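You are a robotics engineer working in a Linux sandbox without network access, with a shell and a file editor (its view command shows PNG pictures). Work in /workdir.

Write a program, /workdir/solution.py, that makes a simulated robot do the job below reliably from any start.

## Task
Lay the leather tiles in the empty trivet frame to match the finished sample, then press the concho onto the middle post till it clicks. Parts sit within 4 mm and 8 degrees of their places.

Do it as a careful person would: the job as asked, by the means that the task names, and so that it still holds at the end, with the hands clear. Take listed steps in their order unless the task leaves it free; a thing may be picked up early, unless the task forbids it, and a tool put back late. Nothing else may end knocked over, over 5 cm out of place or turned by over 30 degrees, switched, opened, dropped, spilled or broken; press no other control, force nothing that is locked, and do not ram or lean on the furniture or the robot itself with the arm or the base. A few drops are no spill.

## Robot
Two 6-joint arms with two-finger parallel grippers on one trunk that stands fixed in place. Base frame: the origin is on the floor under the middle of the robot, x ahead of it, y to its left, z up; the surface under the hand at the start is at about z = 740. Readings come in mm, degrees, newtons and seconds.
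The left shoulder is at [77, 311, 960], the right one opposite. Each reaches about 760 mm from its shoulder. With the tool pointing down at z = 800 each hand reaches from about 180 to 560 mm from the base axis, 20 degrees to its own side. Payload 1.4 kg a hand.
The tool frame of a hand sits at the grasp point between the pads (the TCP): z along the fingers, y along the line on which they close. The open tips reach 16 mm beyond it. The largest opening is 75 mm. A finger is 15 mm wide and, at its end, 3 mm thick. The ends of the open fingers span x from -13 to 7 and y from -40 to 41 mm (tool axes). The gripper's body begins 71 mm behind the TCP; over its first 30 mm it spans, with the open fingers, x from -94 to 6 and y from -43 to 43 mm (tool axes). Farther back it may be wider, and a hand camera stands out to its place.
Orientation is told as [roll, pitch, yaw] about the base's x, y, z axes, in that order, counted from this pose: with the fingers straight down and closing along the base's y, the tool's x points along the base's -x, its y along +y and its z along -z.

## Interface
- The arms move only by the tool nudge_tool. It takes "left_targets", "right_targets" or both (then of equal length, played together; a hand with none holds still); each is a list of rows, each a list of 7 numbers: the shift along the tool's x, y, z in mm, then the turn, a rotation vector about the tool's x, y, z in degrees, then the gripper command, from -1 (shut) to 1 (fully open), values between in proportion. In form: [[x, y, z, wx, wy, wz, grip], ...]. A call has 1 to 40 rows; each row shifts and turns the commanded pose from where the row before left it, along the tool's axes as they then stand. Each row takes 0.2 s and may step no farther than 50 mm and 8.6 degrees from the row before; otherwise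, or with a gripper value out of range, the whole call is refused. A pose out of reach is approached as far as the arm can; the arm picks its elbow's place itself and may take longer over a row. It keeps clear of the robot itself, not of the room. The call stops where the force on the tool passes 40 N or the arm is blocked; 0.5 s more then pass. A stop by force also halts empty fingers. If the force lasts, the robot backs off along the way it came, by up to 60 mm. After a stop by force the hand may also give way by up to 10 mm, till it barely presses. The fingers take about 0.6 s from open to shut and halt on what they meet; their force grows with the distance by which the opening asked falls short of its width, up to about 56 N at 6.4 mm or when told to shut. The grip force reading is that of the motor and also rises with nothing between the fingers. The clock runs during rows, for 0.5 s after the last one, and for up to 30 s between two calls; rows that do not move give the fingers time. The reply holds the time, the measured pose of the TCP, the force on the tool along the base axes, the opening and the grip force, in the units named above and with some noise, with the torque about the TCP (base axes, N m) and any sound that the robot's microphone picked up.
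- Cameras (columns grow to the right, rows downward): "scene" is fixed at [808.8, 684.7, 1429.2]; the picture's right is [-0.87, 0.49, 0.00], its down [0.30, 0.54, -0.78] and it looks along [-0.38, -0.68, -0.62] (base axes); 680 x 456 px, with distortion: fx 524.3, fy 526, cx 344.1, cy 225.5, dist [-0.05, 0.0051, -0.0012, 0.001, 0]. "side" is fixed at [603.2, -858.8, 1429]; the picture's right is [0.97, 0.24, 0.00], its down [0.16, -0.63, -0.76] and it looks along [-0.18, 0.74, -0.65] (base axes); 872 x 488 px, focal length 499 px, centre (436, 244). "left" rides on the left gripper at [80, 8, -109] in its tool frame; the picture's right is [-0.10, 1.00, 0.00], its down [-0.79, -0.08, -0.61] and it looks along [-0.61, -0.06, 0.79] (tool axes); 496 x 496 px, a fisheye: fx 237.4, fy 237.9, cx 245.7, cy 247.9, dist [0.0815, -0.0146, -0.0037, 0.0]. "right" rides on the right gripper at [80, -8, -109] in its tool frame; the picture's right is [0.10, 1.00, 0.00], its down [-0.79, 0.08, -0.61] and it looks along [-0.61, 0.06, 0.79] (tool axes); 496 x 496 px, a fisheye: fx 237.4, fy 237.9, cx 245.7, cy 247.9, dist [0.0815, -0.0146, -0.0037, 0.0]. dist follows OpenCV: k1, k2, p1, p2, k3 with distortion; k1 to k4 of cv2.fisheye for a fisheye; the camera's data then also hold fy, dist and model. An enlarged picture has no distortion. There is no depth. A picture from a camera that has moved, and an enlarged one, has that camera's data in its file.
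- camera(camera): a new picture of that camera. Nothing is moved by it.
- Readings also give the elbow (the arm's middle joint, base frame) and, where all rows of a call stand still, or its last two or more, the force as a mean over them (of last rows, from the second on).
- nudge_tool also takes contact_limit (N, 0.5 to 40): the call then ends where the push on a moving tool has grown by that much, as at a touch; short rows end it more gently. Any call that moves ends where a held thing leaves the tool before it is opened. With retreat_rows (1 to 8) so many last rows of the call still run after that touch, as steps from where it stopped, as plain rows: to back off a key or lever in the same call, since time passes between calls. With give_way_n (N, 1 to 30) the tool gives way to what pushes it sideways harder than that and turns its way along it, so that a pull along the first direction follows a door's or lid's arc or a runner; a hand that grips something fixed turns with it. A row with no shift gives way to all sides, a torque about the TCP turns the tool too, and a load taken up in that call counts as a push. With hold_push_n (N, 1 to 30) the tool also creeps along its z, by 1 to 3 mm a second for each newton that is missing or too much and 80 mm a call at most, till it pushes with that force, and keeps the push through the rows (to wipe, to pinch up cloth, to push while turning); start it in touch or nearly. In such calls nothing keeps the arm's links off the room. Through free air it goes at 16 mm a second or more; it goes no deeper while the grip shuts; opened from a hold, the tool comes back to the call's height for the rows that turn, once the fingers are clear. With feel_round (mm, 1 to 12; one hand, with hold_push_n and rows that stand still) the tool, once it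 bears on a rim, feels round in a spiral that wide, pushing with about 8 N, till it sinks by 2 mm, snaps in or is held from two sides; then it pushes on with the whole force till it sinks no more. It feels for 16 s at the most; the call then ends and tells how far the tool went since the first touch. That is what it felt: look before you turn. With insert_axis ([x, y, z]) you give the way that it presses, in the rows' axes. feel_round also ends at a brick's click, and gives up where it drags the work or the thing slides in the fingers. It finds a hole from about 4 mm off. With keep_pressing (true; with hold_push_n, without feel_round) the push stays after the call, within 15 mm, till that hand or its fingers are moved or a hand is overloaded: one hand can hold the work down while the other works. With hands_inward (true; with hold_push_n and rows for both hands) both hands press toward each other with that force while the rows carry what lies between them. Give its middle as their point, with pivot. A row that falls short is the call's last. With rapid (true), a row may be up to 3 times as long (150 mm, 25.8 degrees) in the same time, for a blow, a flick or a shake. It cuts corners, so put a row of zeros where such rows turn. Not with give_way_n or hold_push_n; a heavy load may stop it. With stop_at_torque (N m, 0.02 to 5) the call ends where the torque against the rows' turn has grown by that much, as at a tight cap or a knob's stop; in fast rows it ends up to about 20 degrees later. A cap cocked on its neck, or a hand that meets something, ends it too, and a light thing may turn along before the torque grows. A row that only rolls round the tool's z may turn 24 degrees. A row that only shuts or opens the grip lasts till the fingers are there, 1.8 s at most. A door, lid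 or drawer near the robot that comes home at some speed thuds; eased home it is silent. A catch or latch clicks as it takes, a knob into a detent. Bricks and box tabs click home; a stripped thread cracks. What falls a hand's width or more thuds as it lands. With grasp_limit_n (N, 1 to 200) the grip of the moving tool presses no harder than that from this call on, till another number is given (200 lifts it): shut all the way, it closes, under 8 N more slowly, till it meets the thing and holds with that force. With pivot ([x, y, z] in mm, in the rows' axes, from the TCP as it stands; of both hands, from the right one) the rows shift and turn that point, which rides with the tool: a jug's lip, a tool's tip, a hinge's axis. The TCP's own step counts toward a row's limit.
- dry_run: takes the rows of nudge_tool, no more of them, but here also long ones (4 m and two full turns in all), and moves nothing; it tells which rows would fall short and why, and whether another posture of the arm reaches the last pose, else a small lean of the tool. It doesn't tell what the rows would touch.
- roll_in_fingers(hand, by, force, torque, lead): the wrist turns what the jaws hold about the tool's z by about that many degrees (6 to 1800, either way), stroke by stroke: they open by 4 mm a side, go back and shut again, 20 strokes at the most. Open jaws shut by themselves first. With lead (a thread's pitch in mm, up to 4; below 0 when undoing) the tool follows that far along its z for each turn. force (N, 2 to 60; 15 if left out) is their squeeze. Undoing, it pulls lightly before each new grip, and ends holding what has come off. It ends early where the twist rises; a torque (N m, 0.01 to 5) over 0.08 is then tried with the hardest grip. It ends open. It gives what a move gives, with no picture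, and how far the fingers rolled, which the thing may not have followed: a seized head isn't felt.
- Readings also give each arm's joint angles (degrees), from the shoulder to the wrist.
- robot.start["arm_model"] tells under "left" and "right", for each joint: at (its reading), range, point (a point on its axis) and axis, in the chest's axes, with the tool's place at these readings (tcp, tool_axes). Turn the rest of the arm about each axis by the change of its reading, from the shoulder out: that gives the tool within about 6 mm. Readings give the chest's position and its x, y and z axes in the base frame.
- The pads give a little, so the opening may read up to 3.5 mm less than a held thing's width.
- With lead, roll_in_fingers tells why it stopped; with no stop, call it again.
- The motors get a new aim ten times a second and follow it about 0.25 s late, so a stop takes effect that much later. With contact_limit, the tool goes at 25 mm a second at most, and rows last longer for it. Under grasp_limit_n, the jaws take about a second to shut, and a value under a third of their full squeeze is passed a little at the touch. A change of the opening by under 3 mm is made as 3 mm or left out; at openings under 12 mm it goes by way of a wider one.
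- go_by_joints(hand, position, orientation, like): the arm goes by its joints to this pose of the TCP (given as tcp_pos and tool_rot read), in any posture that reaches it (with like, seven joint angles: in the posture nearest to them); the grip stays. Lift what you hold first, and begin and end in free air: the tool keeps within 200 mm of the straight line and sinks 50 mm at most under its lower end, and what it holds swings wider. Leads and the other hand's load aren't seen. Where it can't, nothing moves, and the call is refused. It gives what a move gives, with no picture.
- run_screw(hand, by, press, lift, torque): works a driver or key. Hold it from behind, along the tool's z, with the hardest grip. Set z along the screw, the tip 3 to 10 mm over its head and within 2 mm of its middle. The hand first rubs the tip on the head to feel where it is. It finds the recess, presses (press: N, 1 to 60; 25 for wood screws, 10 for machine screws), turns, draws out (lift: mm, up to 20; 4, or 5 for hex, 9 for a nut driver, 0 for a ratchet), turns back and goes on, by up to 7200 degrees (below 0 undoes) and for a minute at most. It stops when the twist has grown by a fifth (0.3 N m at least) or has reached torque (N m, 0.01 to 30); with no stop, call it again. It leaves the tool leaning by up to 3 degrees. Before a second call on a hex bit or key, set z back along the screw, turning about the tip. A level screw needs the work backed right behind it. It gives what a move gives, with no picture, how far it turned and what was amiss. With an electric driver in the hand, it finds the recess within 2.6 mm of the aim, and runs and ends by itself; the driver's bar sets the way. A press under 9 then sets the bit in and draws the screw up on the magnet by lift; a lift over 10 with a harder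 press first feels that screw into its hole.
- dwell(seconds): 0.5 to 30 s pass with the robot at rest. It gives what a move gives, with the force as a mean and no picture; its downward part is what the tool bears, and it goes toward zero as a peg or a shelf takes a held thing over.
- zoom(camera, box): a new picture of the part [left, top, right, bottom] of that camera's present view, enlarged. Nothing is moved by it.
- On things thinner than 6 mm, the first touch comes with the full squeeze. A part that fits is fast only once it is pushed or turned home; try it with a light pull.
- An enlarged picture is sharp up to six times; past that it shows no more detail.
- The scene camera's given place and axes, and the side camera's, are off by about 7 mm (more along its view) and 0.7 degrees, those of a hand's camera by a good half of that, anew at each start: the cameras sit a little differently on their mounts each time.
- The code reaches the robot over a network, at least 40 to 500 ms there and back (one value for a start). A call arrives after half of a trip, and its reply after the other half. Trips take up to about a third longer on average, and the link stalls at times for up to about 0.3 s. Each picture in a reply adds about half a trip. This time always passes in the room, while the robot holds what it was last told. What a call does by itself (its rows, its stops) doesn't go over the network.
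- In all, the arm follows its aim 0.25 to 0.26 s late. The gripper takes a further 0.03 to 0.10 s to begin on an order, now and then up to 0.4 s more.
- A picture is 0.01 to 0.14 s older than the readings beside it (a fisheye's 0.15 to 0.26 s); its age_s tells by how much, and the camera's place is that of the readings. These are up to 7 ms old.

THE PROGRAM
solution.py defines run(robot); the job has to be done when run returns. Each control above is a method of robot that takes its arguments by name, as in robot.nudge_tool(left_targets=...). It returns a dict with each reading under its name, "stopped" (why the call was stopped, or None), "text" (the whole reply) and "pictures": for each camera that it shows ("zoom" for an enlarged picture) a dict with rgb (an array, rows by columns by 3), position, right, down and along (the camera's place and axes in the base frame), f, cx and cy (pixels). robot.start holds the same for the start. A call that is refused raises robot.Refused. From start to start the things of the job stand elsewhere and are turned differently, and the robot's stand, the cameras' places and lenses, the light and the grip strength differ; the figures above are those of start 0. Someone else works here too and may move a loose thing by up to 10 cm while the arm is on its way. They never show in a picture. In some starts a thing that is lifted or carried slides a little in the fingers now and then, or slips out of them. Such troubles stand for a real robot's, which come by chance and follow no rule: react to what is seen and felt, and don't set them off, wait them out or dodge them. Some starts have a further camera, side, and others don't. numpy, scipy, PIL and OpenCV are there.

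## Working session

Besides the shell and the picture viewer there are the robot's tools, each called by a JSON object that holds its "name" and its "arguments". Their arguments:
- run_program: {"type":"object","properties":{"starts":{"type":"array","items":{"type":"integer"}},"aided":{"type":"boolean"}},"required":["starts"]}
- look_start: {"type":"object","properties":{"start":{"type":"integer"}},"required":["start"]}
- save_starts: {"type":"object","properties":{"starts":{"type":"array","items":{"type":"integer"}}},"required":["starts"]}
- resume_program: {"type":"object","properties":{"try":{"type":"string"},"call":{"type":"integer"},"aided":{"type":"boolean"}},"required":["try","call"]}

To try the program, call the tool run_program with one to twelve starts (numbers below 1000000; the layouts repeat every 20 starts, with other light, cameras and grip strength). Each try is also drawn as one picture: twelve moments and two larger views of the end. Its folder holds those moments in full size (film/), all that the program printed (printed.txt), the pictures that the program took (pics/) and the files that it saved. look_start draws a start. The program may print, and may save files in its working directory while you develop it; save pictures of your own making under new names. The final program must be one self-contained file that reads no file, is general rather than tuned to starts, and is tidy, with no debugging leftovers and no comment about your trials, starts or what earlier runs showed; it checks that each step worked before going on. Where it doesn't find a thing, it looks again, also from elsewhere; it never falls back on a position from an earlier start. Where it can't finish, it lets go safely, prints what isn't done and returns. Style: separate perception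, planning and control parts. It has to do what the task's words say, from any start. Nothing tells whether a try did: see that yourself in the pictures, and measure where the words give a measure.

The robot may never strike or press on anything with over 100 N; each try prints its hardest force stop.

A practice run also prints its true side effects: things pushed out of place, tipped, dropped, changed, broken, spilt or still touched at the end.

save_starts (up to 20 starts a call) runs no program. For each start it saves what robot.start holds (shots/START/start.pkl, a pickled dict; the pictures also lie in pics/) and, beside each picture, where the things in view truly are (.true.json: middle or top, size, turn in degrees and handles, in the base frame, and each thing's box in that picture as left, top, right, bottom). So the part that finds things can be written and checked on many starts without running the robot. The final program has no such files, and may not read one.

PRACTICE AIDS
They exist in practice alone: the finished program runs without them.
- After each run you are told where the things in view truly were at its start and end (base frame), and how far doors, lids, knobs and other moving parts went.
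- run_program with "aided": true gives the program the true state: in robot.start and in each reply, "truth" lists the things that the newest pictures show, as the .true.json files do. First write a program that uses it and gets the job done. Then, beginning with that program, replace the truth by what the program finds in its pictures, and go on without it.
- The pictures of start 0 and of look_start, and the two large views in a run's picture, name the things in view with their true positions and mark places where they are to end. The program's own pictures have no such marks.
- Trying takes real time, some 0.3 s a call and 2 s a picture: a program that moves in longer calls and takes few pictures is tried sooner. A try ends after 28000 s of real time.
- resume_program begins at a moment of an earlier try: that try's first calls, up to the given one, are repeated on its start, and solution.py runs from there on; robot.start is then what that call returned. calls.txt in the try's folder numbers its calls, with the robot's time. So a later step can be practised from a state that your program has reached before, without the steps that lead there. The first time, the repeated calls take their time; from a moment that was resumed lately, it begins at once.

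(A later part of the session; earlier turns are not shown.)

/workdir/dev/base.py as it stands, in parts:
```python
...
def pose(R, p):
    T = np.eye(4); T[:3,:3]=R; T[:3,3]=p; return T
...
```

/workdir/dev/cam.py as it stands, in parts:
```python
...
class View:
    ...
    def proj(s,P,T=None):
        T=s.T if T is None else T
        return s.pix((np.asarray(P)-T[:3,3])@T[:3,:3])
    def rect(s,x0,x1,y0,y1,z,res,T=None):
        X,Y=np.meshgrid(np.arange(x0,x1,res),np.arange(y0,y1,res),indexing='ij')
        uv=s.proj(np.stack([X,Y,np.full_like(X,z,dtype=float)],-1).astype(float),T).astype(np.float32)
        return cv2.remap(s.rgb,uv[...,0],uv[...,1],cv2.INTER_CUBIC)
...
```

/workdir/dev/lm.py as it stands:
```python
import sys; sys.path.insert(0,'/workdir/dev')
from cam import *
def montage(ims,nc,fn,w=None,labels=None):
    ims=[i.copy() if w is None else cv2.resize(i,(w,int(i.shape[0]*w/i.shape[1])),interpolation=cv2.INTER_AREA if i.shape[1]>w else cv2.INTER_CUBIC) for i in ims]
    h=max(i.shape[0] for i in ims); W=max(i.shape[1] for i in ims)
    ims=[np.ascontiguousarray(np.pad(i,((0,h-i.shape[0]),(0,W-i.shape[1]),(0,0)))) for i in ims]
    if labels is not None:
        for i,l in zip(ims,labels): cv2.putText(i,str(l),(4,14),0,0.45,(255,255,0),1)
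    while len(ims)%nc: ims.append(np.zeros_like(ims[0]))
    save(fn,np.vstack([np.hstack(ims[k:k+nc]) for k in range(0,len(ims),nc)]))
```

View /workdir/tmp/a.png

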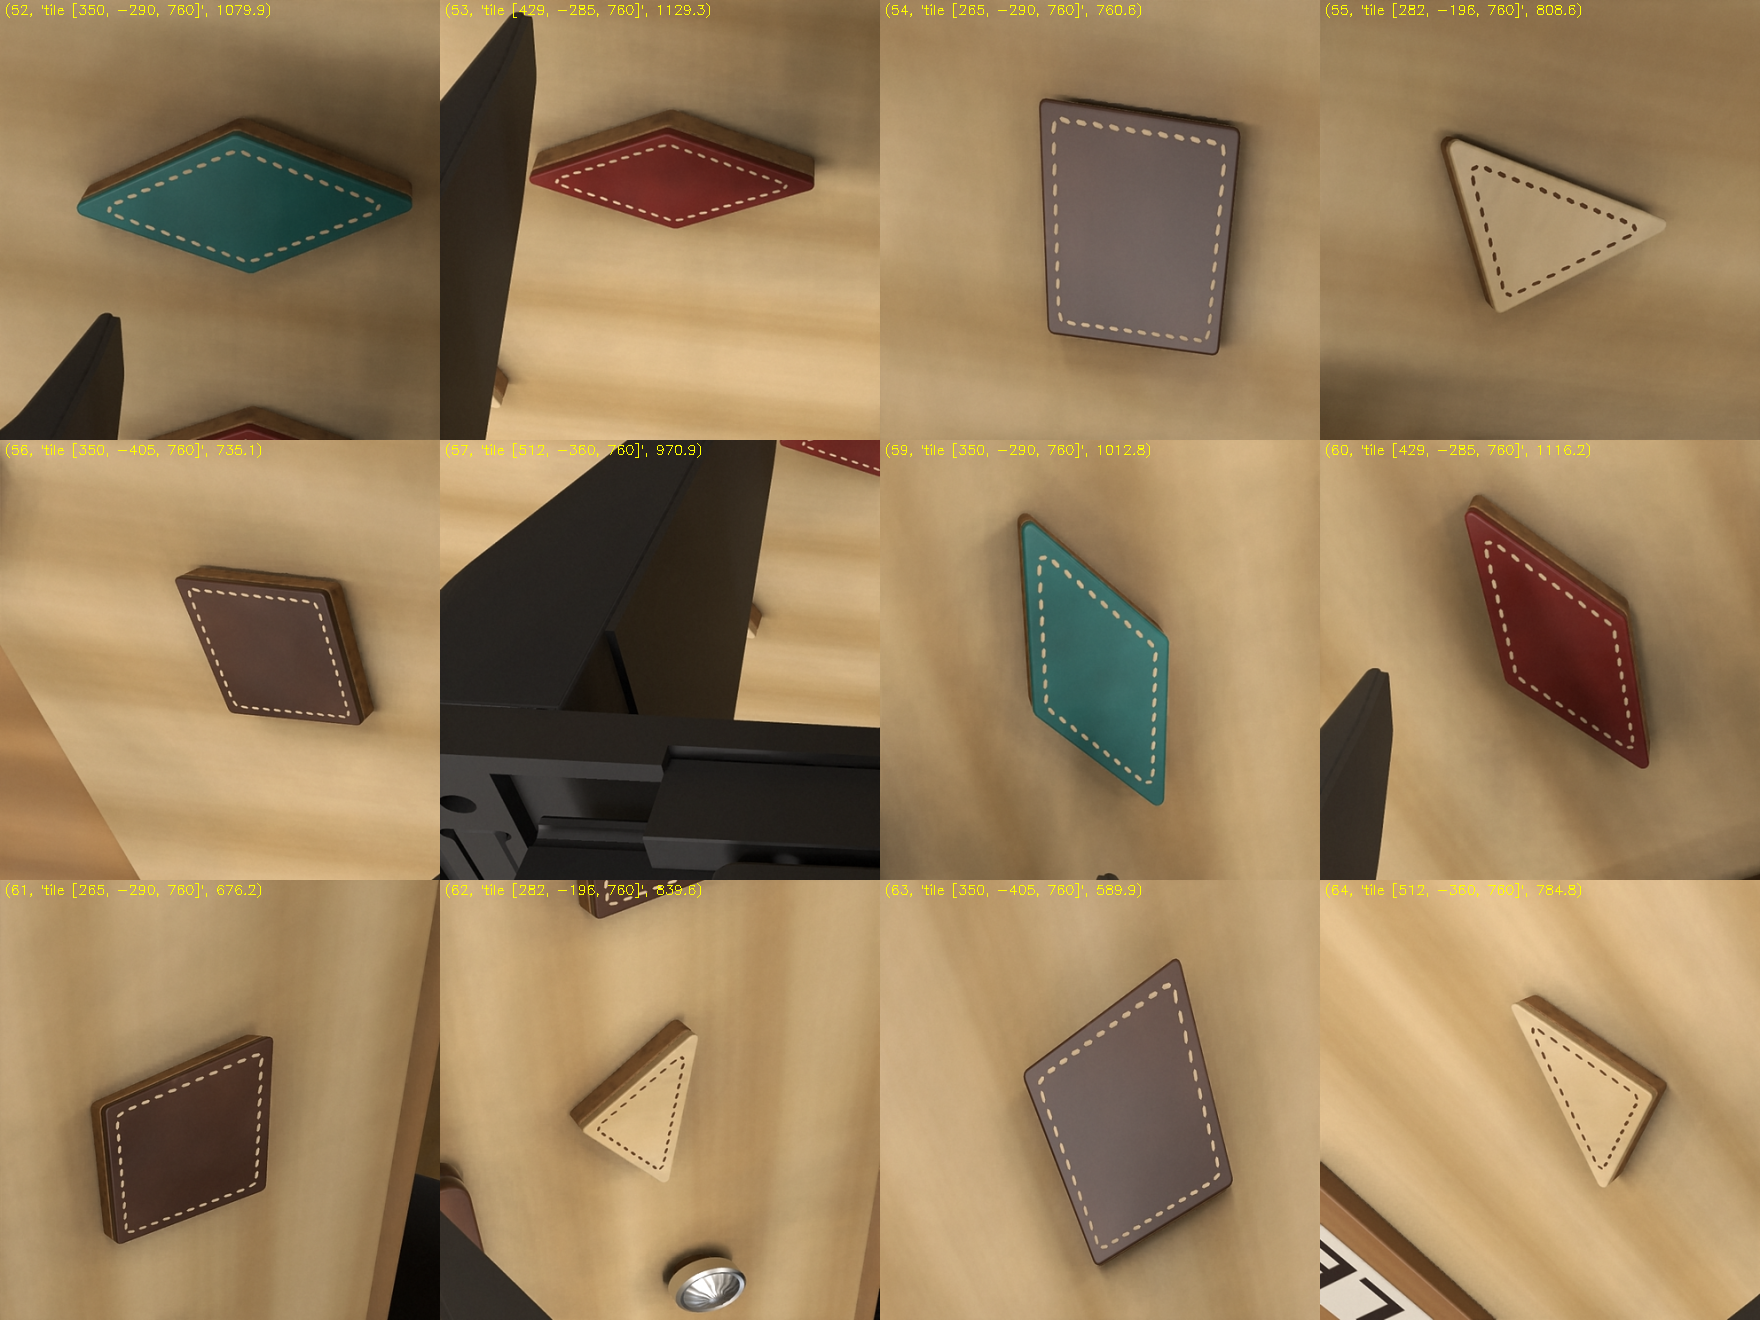

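```bash
cd /workdir; cat > dev/cal1.py <<'EOF'
import sys; sys.path.insert(0,'/workdir/dev')
from lm import *
from scipy.optimize import least_squares
from scipy import ndimage as ndi
np.set_printoptions(suppress=True,precision=3,linewidth=200)
def blobs(rgb,sign,k=11):
    g=rgb.astype(np.float32)[...,:2].mean(-1)
    g=cv2.GaussianBlur(g,(0,0),0.7)*sign
    th=cv2.morphologyEx(g,cv2.MORPH_TOPHAT,cv2.getStructuringElement(cv2.MORPH_ELLIPSE,(k,k)))
    lab,n=ndi.label(th>25)
    out=[]
    for i,sl in enumerate(ndi.find_objects(lab)):
        m=lab[sl]==i+1; w=th[sl]*m; w=np.maximum(w-0.4*w.max(),0)
        if 4<=m.sum()<160 and max(m.shape)<22:
            c=ndi.center_of_mass(w); out.append([c[1]+sl[1].start,c[0]+sl[0].start])
    return np.array(out)
def poly(kind,L):
    if kind=='s': return np.array([[1,1],[-1,1],[-1,-1],[1,-1]])*L/2,[11]*4
    if kind=='d':
        a,b=L*np.cos(np.pi/8),L*np.sin(np.pi/8); return np.array([[a,0],[0,b],[-a,0],[0,-b]]),[10]*4
    r=L*(2-2**.5)/2; h=L/2**.5
    return np.array([[h-r,0],[-r,h],[-r,-h]]),[8,11,8]
def dashes(kind,L):
    P,ns=poly(kind,L); out=[]
    for i,n in enumerate(ns):
        a,b=P[i],P[(i+1)%len(P)]; out+= [a+(b-a)*(k+.5)/n for k in range(n)]
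    return np.array(out)
if __name__=='__main__':
    log=[l for l in pickle.load(open('runs/005_start0/log.pkl','rb')) if l['kind']=='pic']
    T={'[350, -290, 760]':('d',0),'[429, -285, 760]':('d',1),'[265, -290, 760]':('s',2),'[282, -196, 760]':('t',3),'[350, -405, 760]':('s',4),'[512, -360, 760]':('t',5)}
    obs=[]; init={}
    L0=dict(s=37.5,d=35,t=28)
    for i,l in enumerate(log):
        if not l['tag'].startswith('tile') or i==57: continue
        kind,ti=T[l['tag'][5:]]; v=View(l['pic']); b=blobs(v.rgb,-1 if kind=='t' else 1)
        d=np.c_[(b[:,0]-v.cx)/v.f,(b[:,1]-v.cy)/v.f,np.ones(len(b))]@v.T[:3,:3].T
        W=v.T[:3,3]+d*((760-v.T[2,3])/d[:,2:])
        c0=np.array(eval(l['tag'][5:]))[:2]; keep=np.linalg.norm(W[:,:2]-c0,axis=1)<45; W=W[keep,:2]; b=b[keep]
        best=None
        for a in range(0,360,3):
            D=dashes(kind,L0[kind])@rz(a)[:2,:2].T; D=D-D.mean(0)+np.median(W,0)*0+W.mean(0)
            for it in range(6):
                dd=np.linalg.norm(D[:,None]-W[None],axis=2); j=dd.argmin(1); D=D+np.median(W[j]-D,0)
            e=np.minimum(dd.min(1),2).mean()
            if best is None or e<best[0]-1e-6: best=(e,a,D)
        e,a,D=best
        if kind=='s': a%=90
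        if kind=='d': a%=180
        if ti in init and abs(init[ti][2]-a)>40 and kind=='s': a+= 90*np.sign(init[ti][2]-a)
        M=dashes(kind,L0[kind]); D2=M@rz(a)[:2,:2].T; c=D.mean(0)-D2.mean(0); D=D2+c
        for it in range(6):
            dd=np.linalg.norm(D[:,None]-W[None],axis=2); j=dd.argmin(1); ok=dd.min(1)<1.8
            H,_=cv2.findHomography(M[ok],W[j[ok]]); D=cv2.perspectiveTransform(M[None],H)[0]
        print(i,kind,len(W),ok.sum(),len(M),a,c,dd.min(1).mean())
        init.setdefault(ti,[*c,a]); obs.append((int(i>57),v,kind,ti,np.where(ok)[0],b[j[ok]]))
    tr=np.array([[350,-290],[429,-285],[265,-290],[0,0],[350,-405],[0,0]])
    def res(x,off):
        L=dict(zip('sdt',x[:3])); out=[]
        for ci,v,kind,ti,idx,uv in obs:
            c=x[3+6*ci:9+6*ci]; T0=[o[1].T for o in obs if o[0]==ci][0]
            Tc=pose(cv2.Rodrigues(np.radians(c[:3]))[0]@T0[:3,:3],T0[:3,3]+c[3:])
            t=x[15+3*ti:18+3*ti]; P=dashes(kind,L[kind])[idx]@rz(t[2])[:2,:2].T+t[:2]
            out.append((v.proj(np.c_[P,np.full(len(P),760)],Tc)+off-uv).ravel())
        for ti in (0,1,2,4): out.append((x[15+3*ti:17+3*ti]-tr[ti])*0.5)
        return np.concatenate(out)
    x0=np.r_[37.5,35,28,np.zeros(12),np.concatenate([init[i] for i in range(6)])]
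    for off in (0,-0.5,0.5):
        r=least_squares(res,x0,args=(off,),loss='soft_l1',f_scale=0.5)
        print(off,r.x[:3],r.x[3:15],np.sqrt(np.mean(r.fun**2)),r.cost); print(r.x[15:].reshape(-1,3))
    r=least_squares(res,x0,args=(-.5,),loss='soft_l1',f_scale=0.5); x=r.x
    k=0
    ims=[]
    for ci,v,kind,ti,idx,uv in obs:
        e=r.fun[k:k+2*len(idx)].reshape(-1,2); k+=2*len(idx); print(kind,ti,e.mean(0),e.std(0))
        c=x[3+6*ci:9+6*ci]; T0=[o[1].T for o in obs if o[0]==ci][0]
        Tc=pose(cv2.Rodrigues(np.radians(c[:3]))[0]@T0[:3,:3],T0[:3,3]+c[3:]); t=x[15+3*ti:18+3*ti]
        v.cx-=.5; v.cy-=.5
        im=v.rect(-24,24.01,-40,40.01,0,0.1,inv(pose(rz(t[2]+(90 if kind=='d' else 0)),[t[0],t[1],760]))@Tc)
        ims.append(im)
    pickle.dump((obs,x),open('tmp/cal1.pkl','wb'))
    montage([ims[i] for i in (0,5,2,9,3,8)],2,'tmp/a.png')
EOF
python3 dev/cal1.py
```

```text
52 d 48 36 40 93 [ 342.237 -291.587] 0.9619860816786382
53 d 48 36 40 90 [ 416.376 -288.34 ] 0.9861861499358163
54 s 42 44 44 87 [ 260.215 -286.054] 0.5657637029558471
55 t 30 18 27 210 [ 277.037 -189.432] 1.6584754557268884
56 s 44 44 44 87 [ 338.376 -398.746] 0.5485443796046302
59 d 38 40 40 96 [ 346.781 -289.125] 0.2970687715136294
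60 d 56 28 40 93 [ 422.056 -294.376] 1.451734404120662
61 s 57 28 44 84 [ 266.814 -285.406] 1.8888804902963943
62 t 33 22 27 342 [ 280.069 -191.696] 1.1593519819247937
63 s 43 44 44 90 [ 343.36  -401.022] 0.7253899671667408
64 t 32 27 27 159 [ 500.411 -364.073] 0.841500426530481
0 [38.39  36.748 28.878] [-2.696 -2.11   2.585 -3.775  6.314  1.407  1.026 -1.941  3.797  1.847 -6.083  9.136] 14.968121559352262 2264.218464754116
[[ 349.043 -289.02    97.923]
 [ 428.489 -286.393   96.748]
 [ 265.197 -289.345   90.202]
 [ 277.578 -191.951  215.214]
 [ 353.166 -405.484   92.563]
 [ 518.334 -355.199  165.14 ]]
-0.5 [38.411 36.746 28.889] [-2.693 -2.075  2.578 -3.726  6.208  1.449  0.98  -1.938  3.812  1.949 -6.03   9.11 ] 14.979816266732838 2264.360183239248
[[ 349.057 -289.045   97.925]
 [ 428.49  -286.385   96.748]
 [ 265.19  -289.34    90.216]
 [ 277.591 -191.901  215.206]
 [ 353.194 -405.477   92.587]
 [ 518.364 -355.125  165.19 ]]
0.5 [38.369 36.75  28.866] [-2.698 -2.145  2.592 -3.826  6.419  1.364  1.072 -1.942  3.783  1.745 -6.14   9.161] 14.956740823752522 2264.1201164428003
[[ 349.029 -288.993   97.922]
 [ 428.488 -286.402   96.746]
 [ 265.204 -289.349   90.188]
 [ 277.567 -192.002  215.223]
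 [ 353.138 -405.491   92.539]
 [ 518.303 -355.274  165.089]]
d 0 [12.206 -1.052] [4.379 5.702]
d 1 [-3.879  0.365] [2.718 5.167]
s 2 [-0.714  1.178] [4.313 3.039]
t 3 [ 1.369 -0.451] [4.229 2.403]
s 4 [ 0.307 -0.276] [4.427 1.445]
d 0 [-2.284 -3.278] [3.178 2.369]
d 1 [1.946 3.691] [3.665 2.034]
s 2 [3.789 3.627] [3.071 4.327]
t 3 [-25.04   15.573] [47.127 60.509]
s 4 [-0.3    0.409] [2.473 4.845]
t 5 [0.692 0.999] [3.369 5.166]
```

View /workdir/tmp/a.png

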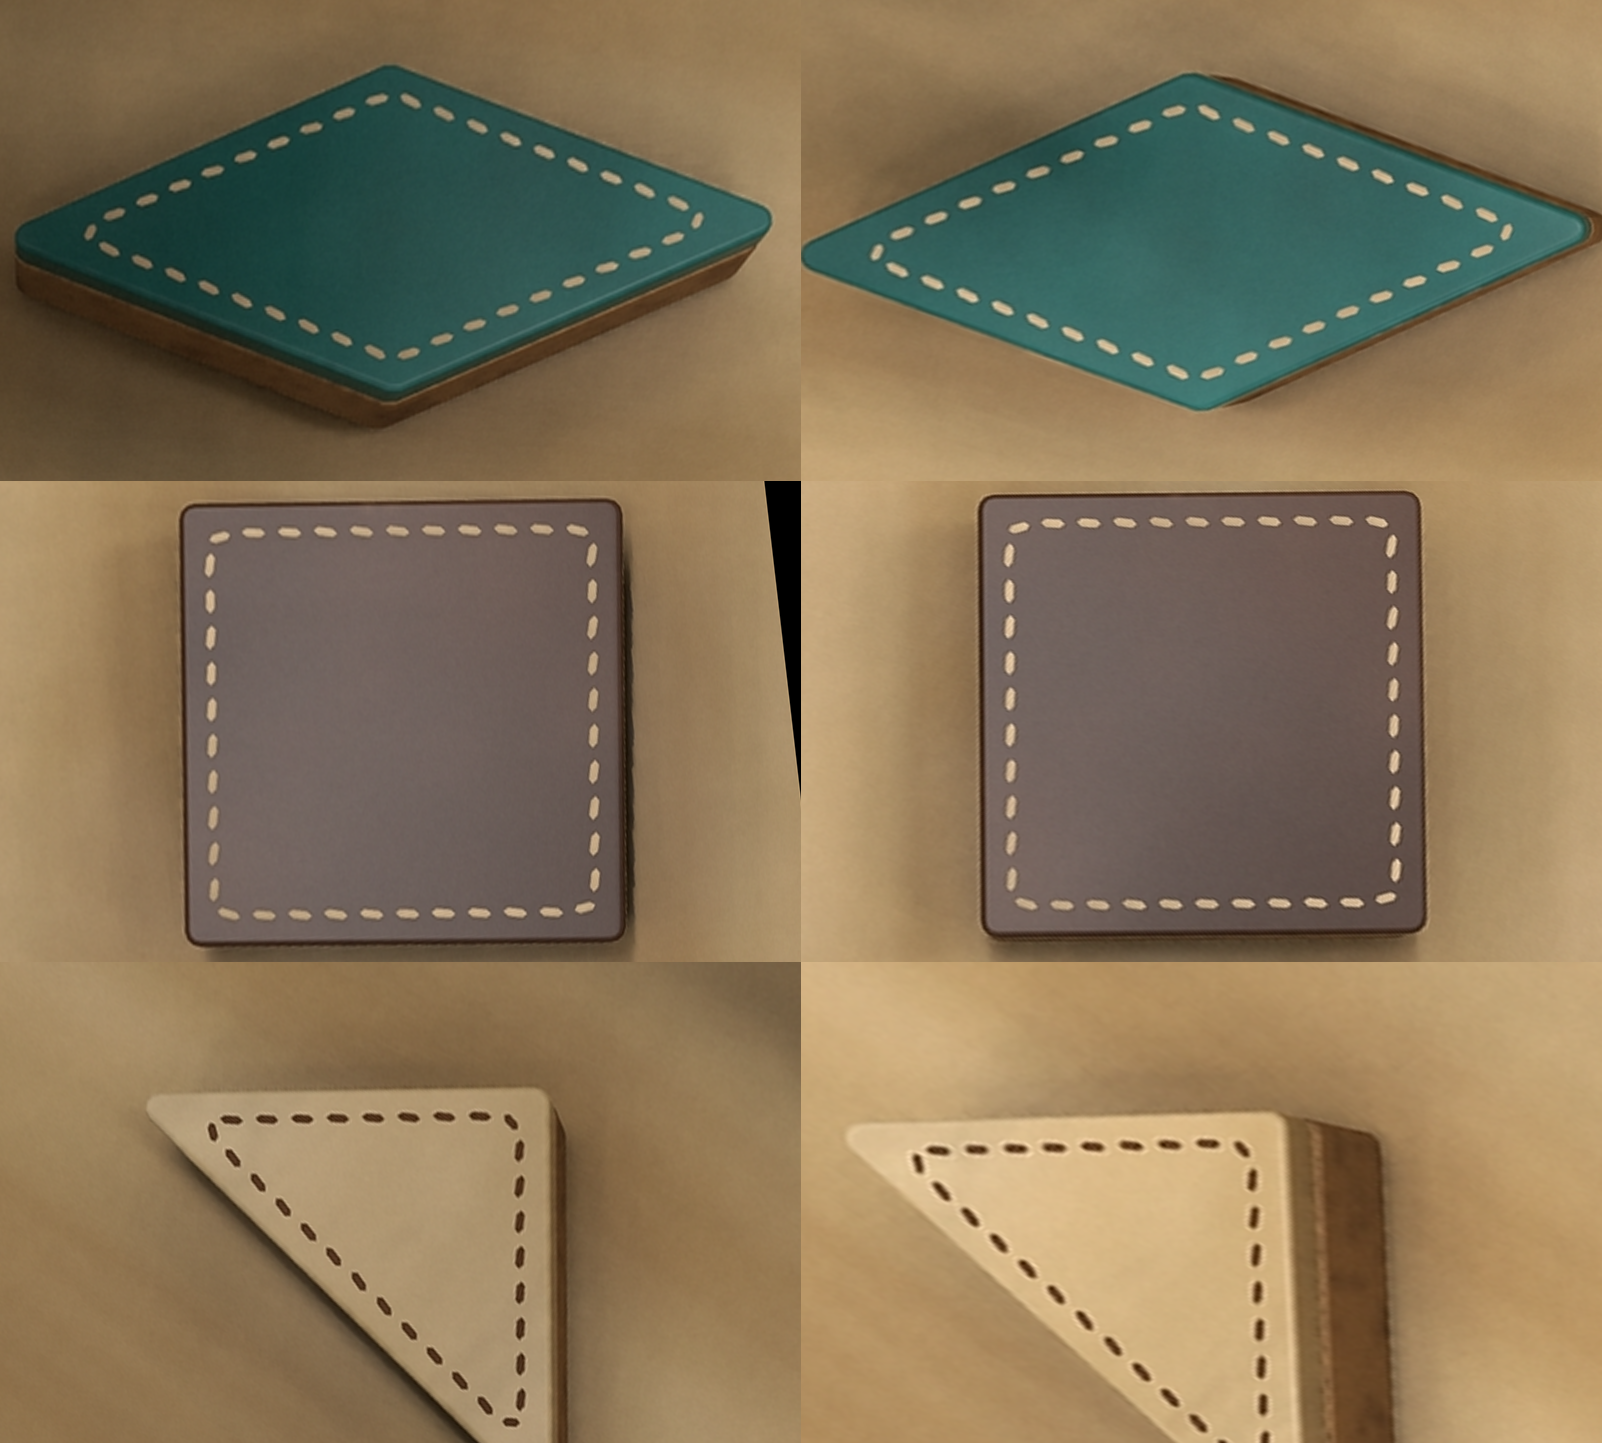

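```bash
cd /workdir; cat > dev/cal2.py <<'EOF'
import sys; sys.path.insert(0,'/workdir/dev')
from cal1 import *
def lines(kind):
    ang={'s':[0,90,180,270],'d':[67.5,112.5,247.5,292.5],'t':[45,180,315]}[kind]
    return np.array([[np.cos(a),np.sin(a)] for a in np.radians(ang)])
def sd(kind,r,P):
    d=P@lines(kind).T-r; s=np.sort(d,1); return s[:,-1],s[:,-2]
def back(v,uv,T,off=0):
    d=np.c_[(uv[:,0]-v.cx-off)/v.f,(uv[:,1]-v.cy-off)/v.f,np.ones(len(uv))]@T[:3,:3].T
    return (T[:3,3]+d*(-T[2,3]/d[:,2:]))[:,:2]
if __name__=='__main__':
    log=[l for l in pickle.load(open('runs/005_start0/log.pkl','rb')) if l['kind']=='pic']
    T={'[350, -290, 760]':('d',0),'[429, -285, 760]':('d',1),'[265, -290, 760]':('s',2),'[282, -196, 760]':('t',3),'[350, -405, 760]':('s',4),'[512, -360, 760]':('t',5)}
    obs=[]; init={}
    R0=dict(s=19.2,d=12.8,t=9.3)
    for i,l in enumerate(log):
        if not l['tag'].startswith('tile') or i==57: continue
        kind,ti=T[l['tag'][5:]]; v=View(l['pic']); b=blobs(v.rgb,-1 if kind=='t' else 1)
        Tc=v.T.copy(); Tc[2,3]-=760
        W=back(v,b,Tc); c0=np.array(eval(l['tag'][5:]))[:2]; keep=np.linalg.norm(W-c0,axis=1)<45; W=W[keep]; b=b[keep]
        best=None
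        for a in range(0,{'s':90,'d':180,'t':360}[kind],15):
            f=lambda x: sd(kind,R0[kind],(W-x[:2])@rz(x[2])[:2,:2])[0]
            r=least_squares(f,[*W.mean(0),a],loss='cauchy',f_scale=0.7)
            if best is None or r.cost<best.cost: best=r
        x=best.x
        def g(c):
            T2=pose(cv2.Rodrigues(np.radians(c[:3]))[0]@Tc[:3,:3],Tc[:3,3]+c[3:]); return sd(kind,R0[kind],(back(v,b,T2)-x[:2])@rz(x[2])[:2,:2])
        r=least_squares(lambda c:g(c)[0],np.zeros(6),loss='cauchy',f_scale=0.3)
        d1,d2=g(r.x); ok=(abs(d1)<0.4)&(d2<-2.0)
        print(i,kind,len(W),ok.sum(),x,d1[ok].std(),r.x)
        init.setdefault(ti,x); obs.append((int(i>57),v,kind,ti,b[ok]))
    tr=np.array([[350,-290],[429,-285],[265,-290],[0,0],[350,-405],[0,0]])
    def camT(x,ci):
        c=x[3+6*ci:9+6*ci]; T0=[o[1].T for o in obs if o[0]==ci][0]
        return pose(cv2.Rodrigues(np.radians(c[:3]))[0]@T0[:3,:3],T0[:3,3]+c[3:]-[0,0,760])
    def res(x,off):
        L=dict(zip('sdt',x[:3])); out=[]
        for ci,v,kind,ti,uv in obs:
            t=x[15+3*ti:18+3*ti]
            out.append(sd(kind,L[kind],(back(v,uv,camT(x,ci),off)-t[:2])@rz(t[2])[:2,:2])[0])
        for ti in (0,1,2,4): out.append((x[15+3*ti:17+3*ti]-tr[ti])*0.1)
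        return np.concatenate(out)
    x0=np.r_[19.2,12.8,9.3,np.zeros(12),np.concatenate([init[i] for i in range(6)])]
    for off in (0,0.5,-1,-0.5):
        r=least_squares(res,x0,args=(off,),loss='soft_l1',f_scale=0.2)
        print(off,r.x[:3],r.x[3:15],np.sqrt(np.mean(r.fun**2)),r.cost)
    x=r.x; print(x[15:].reshape(-1,3))
    k=0; ims=[]
    for ci,v,kind,ti,uv in obs:
        e=r.fun[k:k+len(uv)]; k+=len(uv); print(kind,ti,e.mean(0),e.std(0))
        t=x[15+3*ti:18+3*ti]; v.cx-=.5; v.cy-=.5
        im=v.rect(-30,30.01,-40,40.01,0,0.1,inv(pose(rz(t[2]+(90 if kind=='d' else 0)),[t[0],t[1],0]))@camT(x,ci)).copy()
        N=lines(kind)@rz(-90 if kind=='d' else 0)[:2,:2].T
        for n in N:
            rr=dict(zip('sdt',x[:3]))[kind]+3
            for s in np.arange(-40,40,2.):
                p=n*rr+np.array([-n[1],n[0]])*s
                if (p@N.T).max()<rr+0.01: cv2.circle(im,(int(round((p[1]+40)*10)),int(round((p[0]+30)*10))),1,(255,0,255),-1)
        ims.append(im)
    montage([ims[i] for i in (0,5,2,9,3,8)],2,'tmp/a.png')
EOF
python3 dev/cal2.py
```

```text
52 d 48 33 [ 342.237 -290.524   92.187] 0.14592367202460269 [-15.025 -13.121  -9.781 -20.615  57.389 -54.03 ]
53 d 48 31 [ 416.288 -288.485   88.937] 0.12019927546896536 [-15.846  -8.438 -16.553  12.108  84.823 -60.975]
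54 s 42 38 [ 260.21  -286.066   88.483] 0.013749229400189035 [-1.815 -2.494  0.199 -8.987  6.822  3.176]
55 t 30 27 [ 277.956 -191.956  -11.8  ] 0.019675979816085137 [-1.846 -2.783  0.055 -8.737  8.431 -4.58 ]
56 s 44 38 [ 337.318 -397.644    0.686] 0.0158999458789189 [ -1.438  -2.559   1.392 -18.015  11.166   3.158]
59 d 38 32 [ 346.535 -289.916   94.895] 0.016534549741150227 [-0.505 -1.911 -1.272 -8.346 -4.18  12.749]
60 d 56 39 [ 422.594 -290.748   90.719] 0.12509741450468773 [ -1.698  36.193  -1.41  127.183   6.962  -2.694]
61 s 57 38 [ 261.895 -285.246   -1.746] 0.018967584279781312 [-0.741 -2.151 -0.104 -5.94   0.723  8.736]
62 t 33 27 [ 279.048 -190.846  348.428] 0.02251357347357325 [-1.059 -1.886  0.434 -7.472  9.253  0.477]
63 s 43 38 [ 343.741 -401.313   -0.871] 0.01384170014590875 [-1.24  -2.31  -0.106 -7.078  6.159  8.593]
64 t 32 27 [ 500.464 -363.395  158.275] 0.025310239878928862 [ -0.972  -2.489  -0.986 -11.729   5.827  -1.98 ]
0 [1.158 0.802 0.586] [  -1.269   -2.209    8.244   84.901  -21.101 -186.462   -0.396   -1.809    8.134  -12.497   80.787 -186.355] 0.7932081315499678 5.361839394595242
0.5 [1.166 0.808 0.591] [  -1.266   -2.214    8.224   84.858  -21.085 -186.367   -0.386   -1.799    8.103  -12.493   80.753 -186.256] 0.7928262752923304 5.360611140663075
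-1 [1.14  0.789 0.577] [  -1.272   -2.2      8.31    84.991  -21.135 -186.666   -0.415   -1.831    8.222  -12.506   80.861 -186.564] 0.794029640262046 5.364443847768324
-0.5 [1.149 0.796 0.582] [  -1.27    -2.205    8.282   84.945  -21.118 -186.563   -0.406   -1.82     8.183  -12.501   80.823 -186.457] 0.7936129464071153 5.363117836010762
[[ 349.6   -289.859  102.479]
 [ 354.284 -289.136   98.563]
 [ 344.48  -290.344   96.541]
 [ 344.712 -284.517   -3.576]
 [ 350.4   -296.708    7.583]
 [ 359.889 -292.929  167.422]]
d 0 0.008285884308680613 0.04831560423392251
d 1 0.023400033911340257 0.04365668963535016
s 2 0.0047773742133614345 0.006111685016256847
t 3 0.002239531169526934 0.007811849689213441
s 4 0.0005444526319081246 0.01173487048965624
d 0 -0.04794328379464591 0.04492987256601704
d 1 0.012744040758183911 0.036578924642845345
s 2 0.0016349123733984292 0.006004824974454689
t 3 0.003071758241753727 0.007920016874681447
s 4 -0.006987910836966231 0.01111512966240154
t 5 -0.005300557203933175 0.0009534399362576881
```

View /workdir/tmp/a.png

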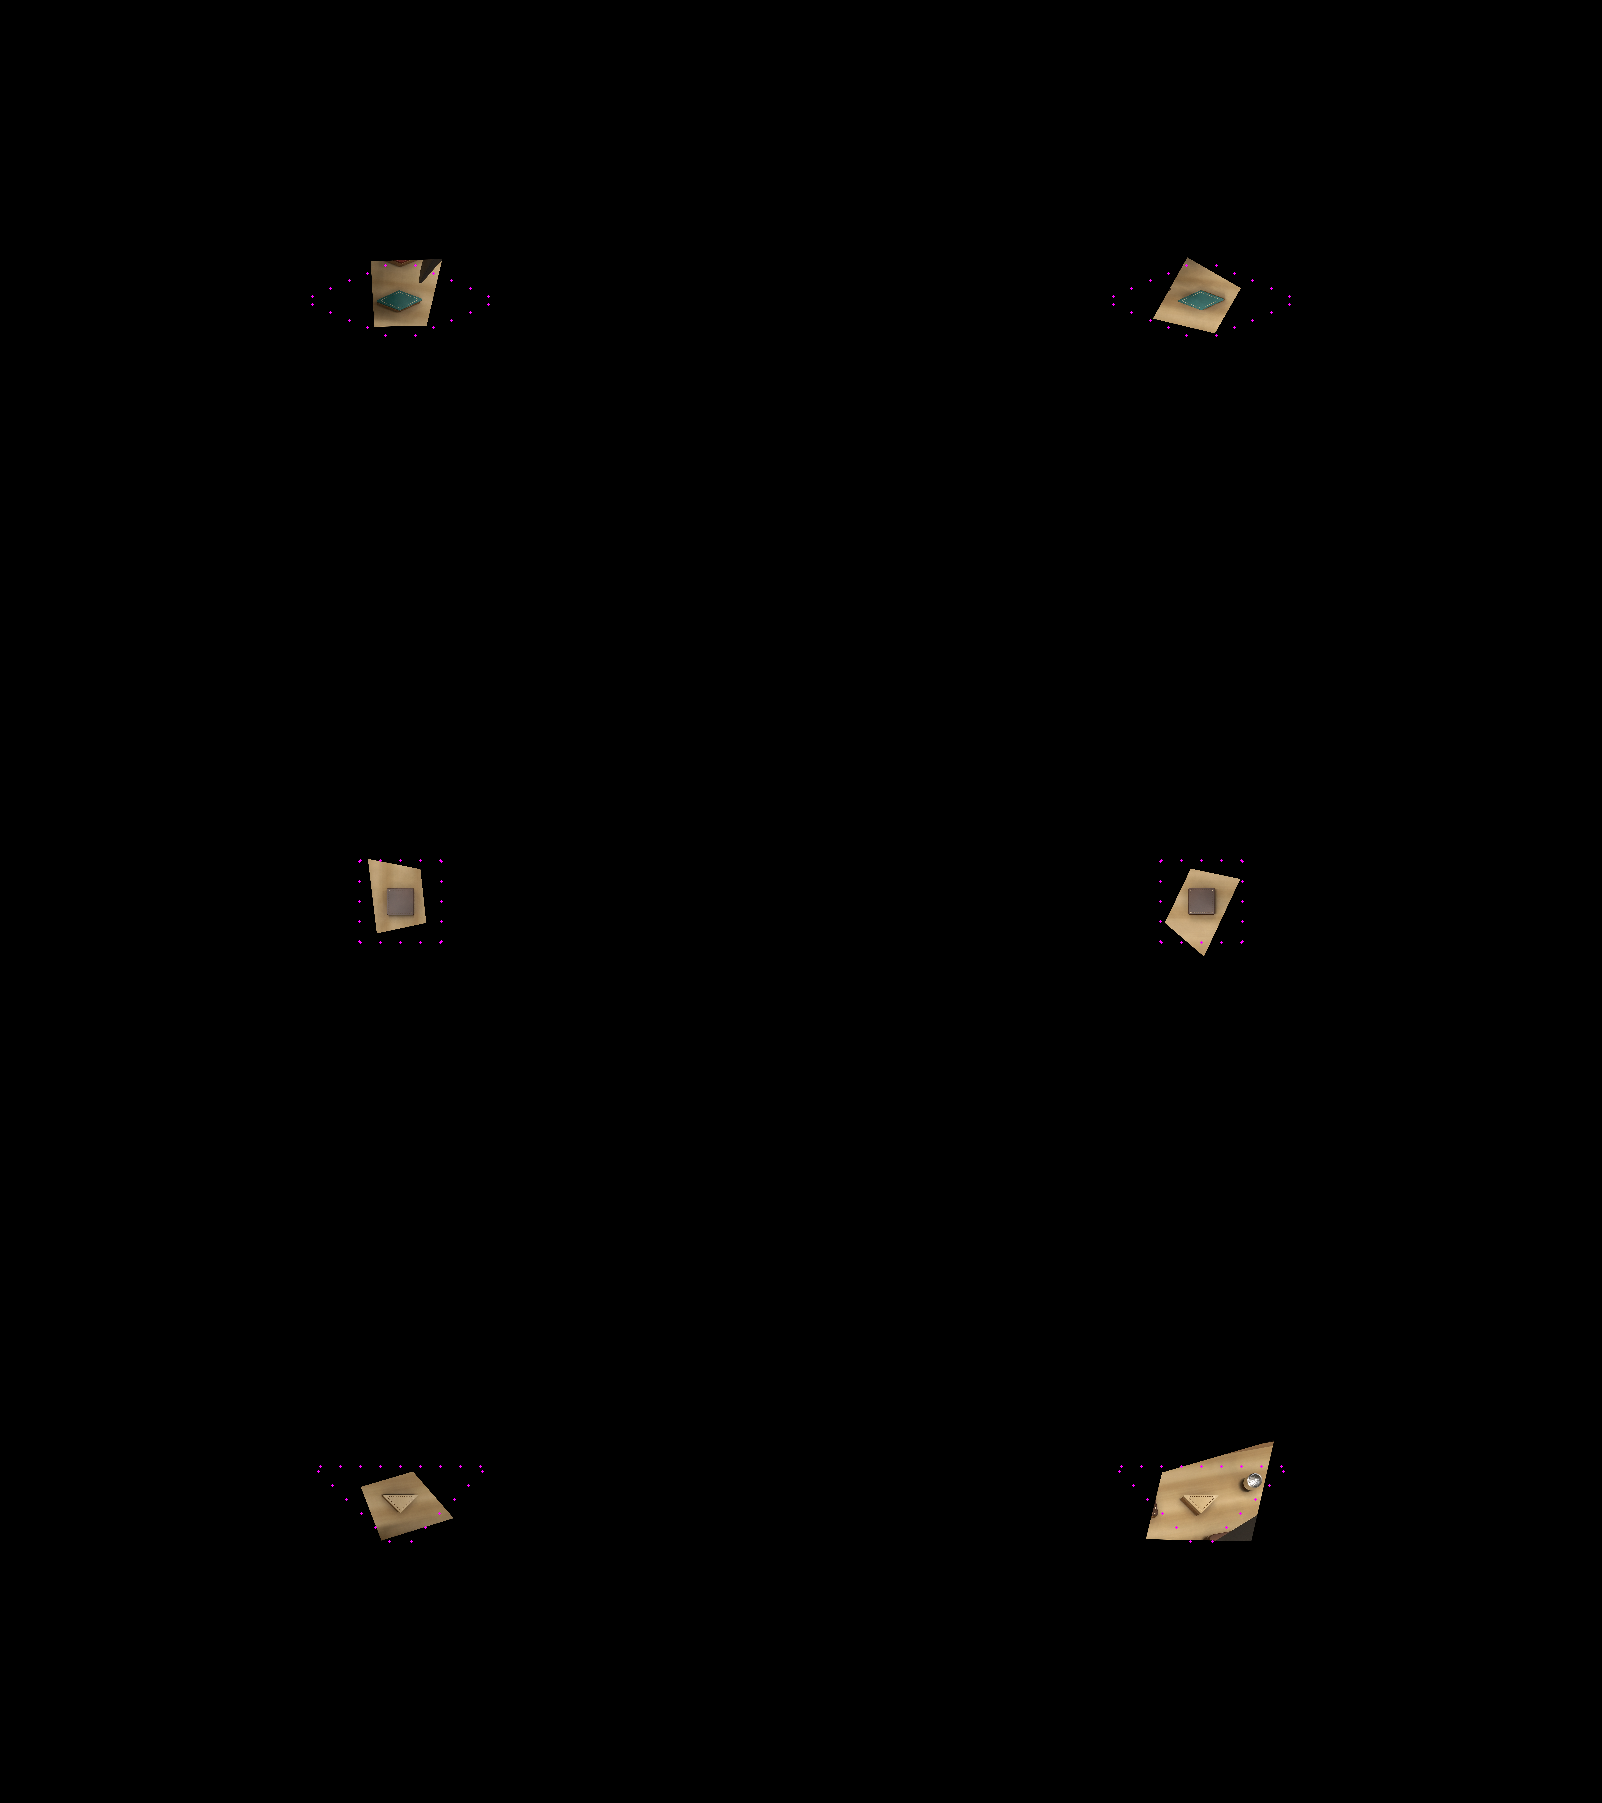

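```bash
cd /workdir; python3 - <<'EOF'
import re
s=open('dev/cal2.py').read()
s=s.replace("rz(t[2])[:2,:2])[0])\n        for ti","rz(t[2])[:2,:2])[0]*19.2/x[0])\n        for ti")
s=s.replace("        r=least_squares(lambda c:g(c)[0],np.zeros(6),loss='cauchy',f_scale=0.3)","        r=least_squares(lambda c:g(c)[0],np.array([-1.5,-2.3,0,-9,6,5.]),loss='cauchy',f_scale=0.3)")
s=s.replace("Tc=v.T.copy(); Tc[2,3]-=760\n","Tc=v.T.copy(); Tc[2,3]-=760\n        Tc=pose(cv2.Rodrigues(np.radians([-1.5,-2.4,0.]))[0]@Tc[:3,:3],Tc[:3,3]+[0,0,3 if i<57 else 9])\n        col=v.rgb[b[:,1].round().astype(int),b[:,0].round().astype(int)]\n        if kind!='t': b=b[col[:,1]>110]\n")
s=s.replace("np.array([-1.5,-2.3,0,-9,6,5.])","np.zeros(6)").replace("lambda c:g(c)[0]","lambda c:np.r_[g(c)[0],c*0.01]")
s=s.replace("x0=np.r_[19.2,12.8,9.3,np.zeros(12),","x0=np.r_[19.2,12.8,9.3,[-1.5,-2.4,0,0,0,3,-1.5,-2.4,0,0,0,9],").replace("f_scale=0.2)","f_scale=0.05)")
open('dev/cal2.py','w').write(s)
EOF
python3 dev/cal2.py
```

```text
52 d 34 29 [ 354.759 -294.311   96.427] 0.010833480846126637 [-0.049 -0.108  0.206 -3.177  0.743  5.337]
53 d 40 32 [ 434.818 -291.911   94.642] 0.014561180898136393 [-0.005 -0.018  0.124 -5.094  0.277  5.636]
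54 s 42 38 [ 268.774 -291.747   88.343] 0.01337371663828303 [-0.297 -0.073  0.054 -0.3    1.086  0.196]
55 t 30 27 [ 286.552 -196.504  348.133] 0.019464570760250495 [-0.379 -0.265 -0.007  0.178  4.005 -7.43 ]
56 s 42 38 [ 351.234 -411.012   89.413] 0.01624312459545335 [ 0.021 -0.155  0.122 -0.99  -0.062  0.1  ]
59 d 38 32 [ 354.933 -291.926   96.355] 0.015754369081619483 [ 0.969  0.446  0.205  2.197 -5.785  3.858]
60 d 42 31 [ 435.214 -289.24    94.077] 0.01529573205333714 [ 0.74   0.683 -0.288  0.314 -4.589  4.82 ]
61 s 42 38 [ 269.191 -289.449   -1.743] 0.015860403591648548 [ 0.756  0.262 -0.081  1.478 -3.498 -0.184]
62 t 33 27 [ 287.32  -195.383  347.992] 0.023547738093317085 [ 0.382  0.471  0.008 -0.63   4.203 -8.168]
63 s 42 38 [ 351.167 -408.537   89.267] 0.014549546872371063 [ 0.219  0.058  0.052  0.153 -0.871 -0.42 ]
64 t 32 27 [ 519.724 -368.216  159.541] 0.023814967087391444 [  0.512  -0.024   0.262   7.858  -2.08  -10.667]
0 [18.902 12.314  9.578] [-1.332 -2.559  1.804 -4.846  0.636  0.211 -0.782 -2.04   1.803 -1.023  0.853  5.348] 0.014961712011461027 0.03759579607070514
0.5 [18.898 12.313  9.577] [-1.328 -2.565  1.811 -4.786  0.729  0.258 -0.77  -2.032  1.797 -1.068  0.932  5.406] 0.013451675119947576 0.030809328036002462
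-1 [18.912 12.318  9.582] [-1.34  -2.546  1.789 -4.957  0.457  0.123 -0.807 -2.056  1.813 -0.932  0.688  5.23 ] 0.02473051058110881 0.09579442549734088
-0.5 [18.907 12.316  9.58 ] [-1.336 -2.553  1.797 -4.904  0.546  0.165 -0.795 -2.048  1.808 -0.977  0.772  5.29 ] 0.019163983942049777 0.060011708019889386
[[ 349.974 -290.035   97.901]
 [ 429.016 -284.998   96.166]
 [ 264.997 -289.98    90.092]
 [ 279.592 -195.398  349.988]
 [ 350.014 -404.987   91.061]
 [ 513.597 -360.239  161.155]]
d 0 -0.015290106856489837 0.03402455640940596
d 1 0.002739781995454576 0.00611688188918194
s 2 0.00490783822018786 0.007772996536742217
t 3 0.005757203764007628 0.020937309871932902
s 4 0.009377592709472575 0.015895011791821498
d 0 -0.0026004870061208498 0.02875358428982628
d 1 0.007484086170854684 0.007753630966638073
s 2 -0.0025779632631454273 0.011958617439600933
t 3 0.00018615043543369672 0.02054290631080899
s 4 -0.012356644693731055 0.015546901323246536
t 5 -0.004711258809893364 0.0038684310873590513
```

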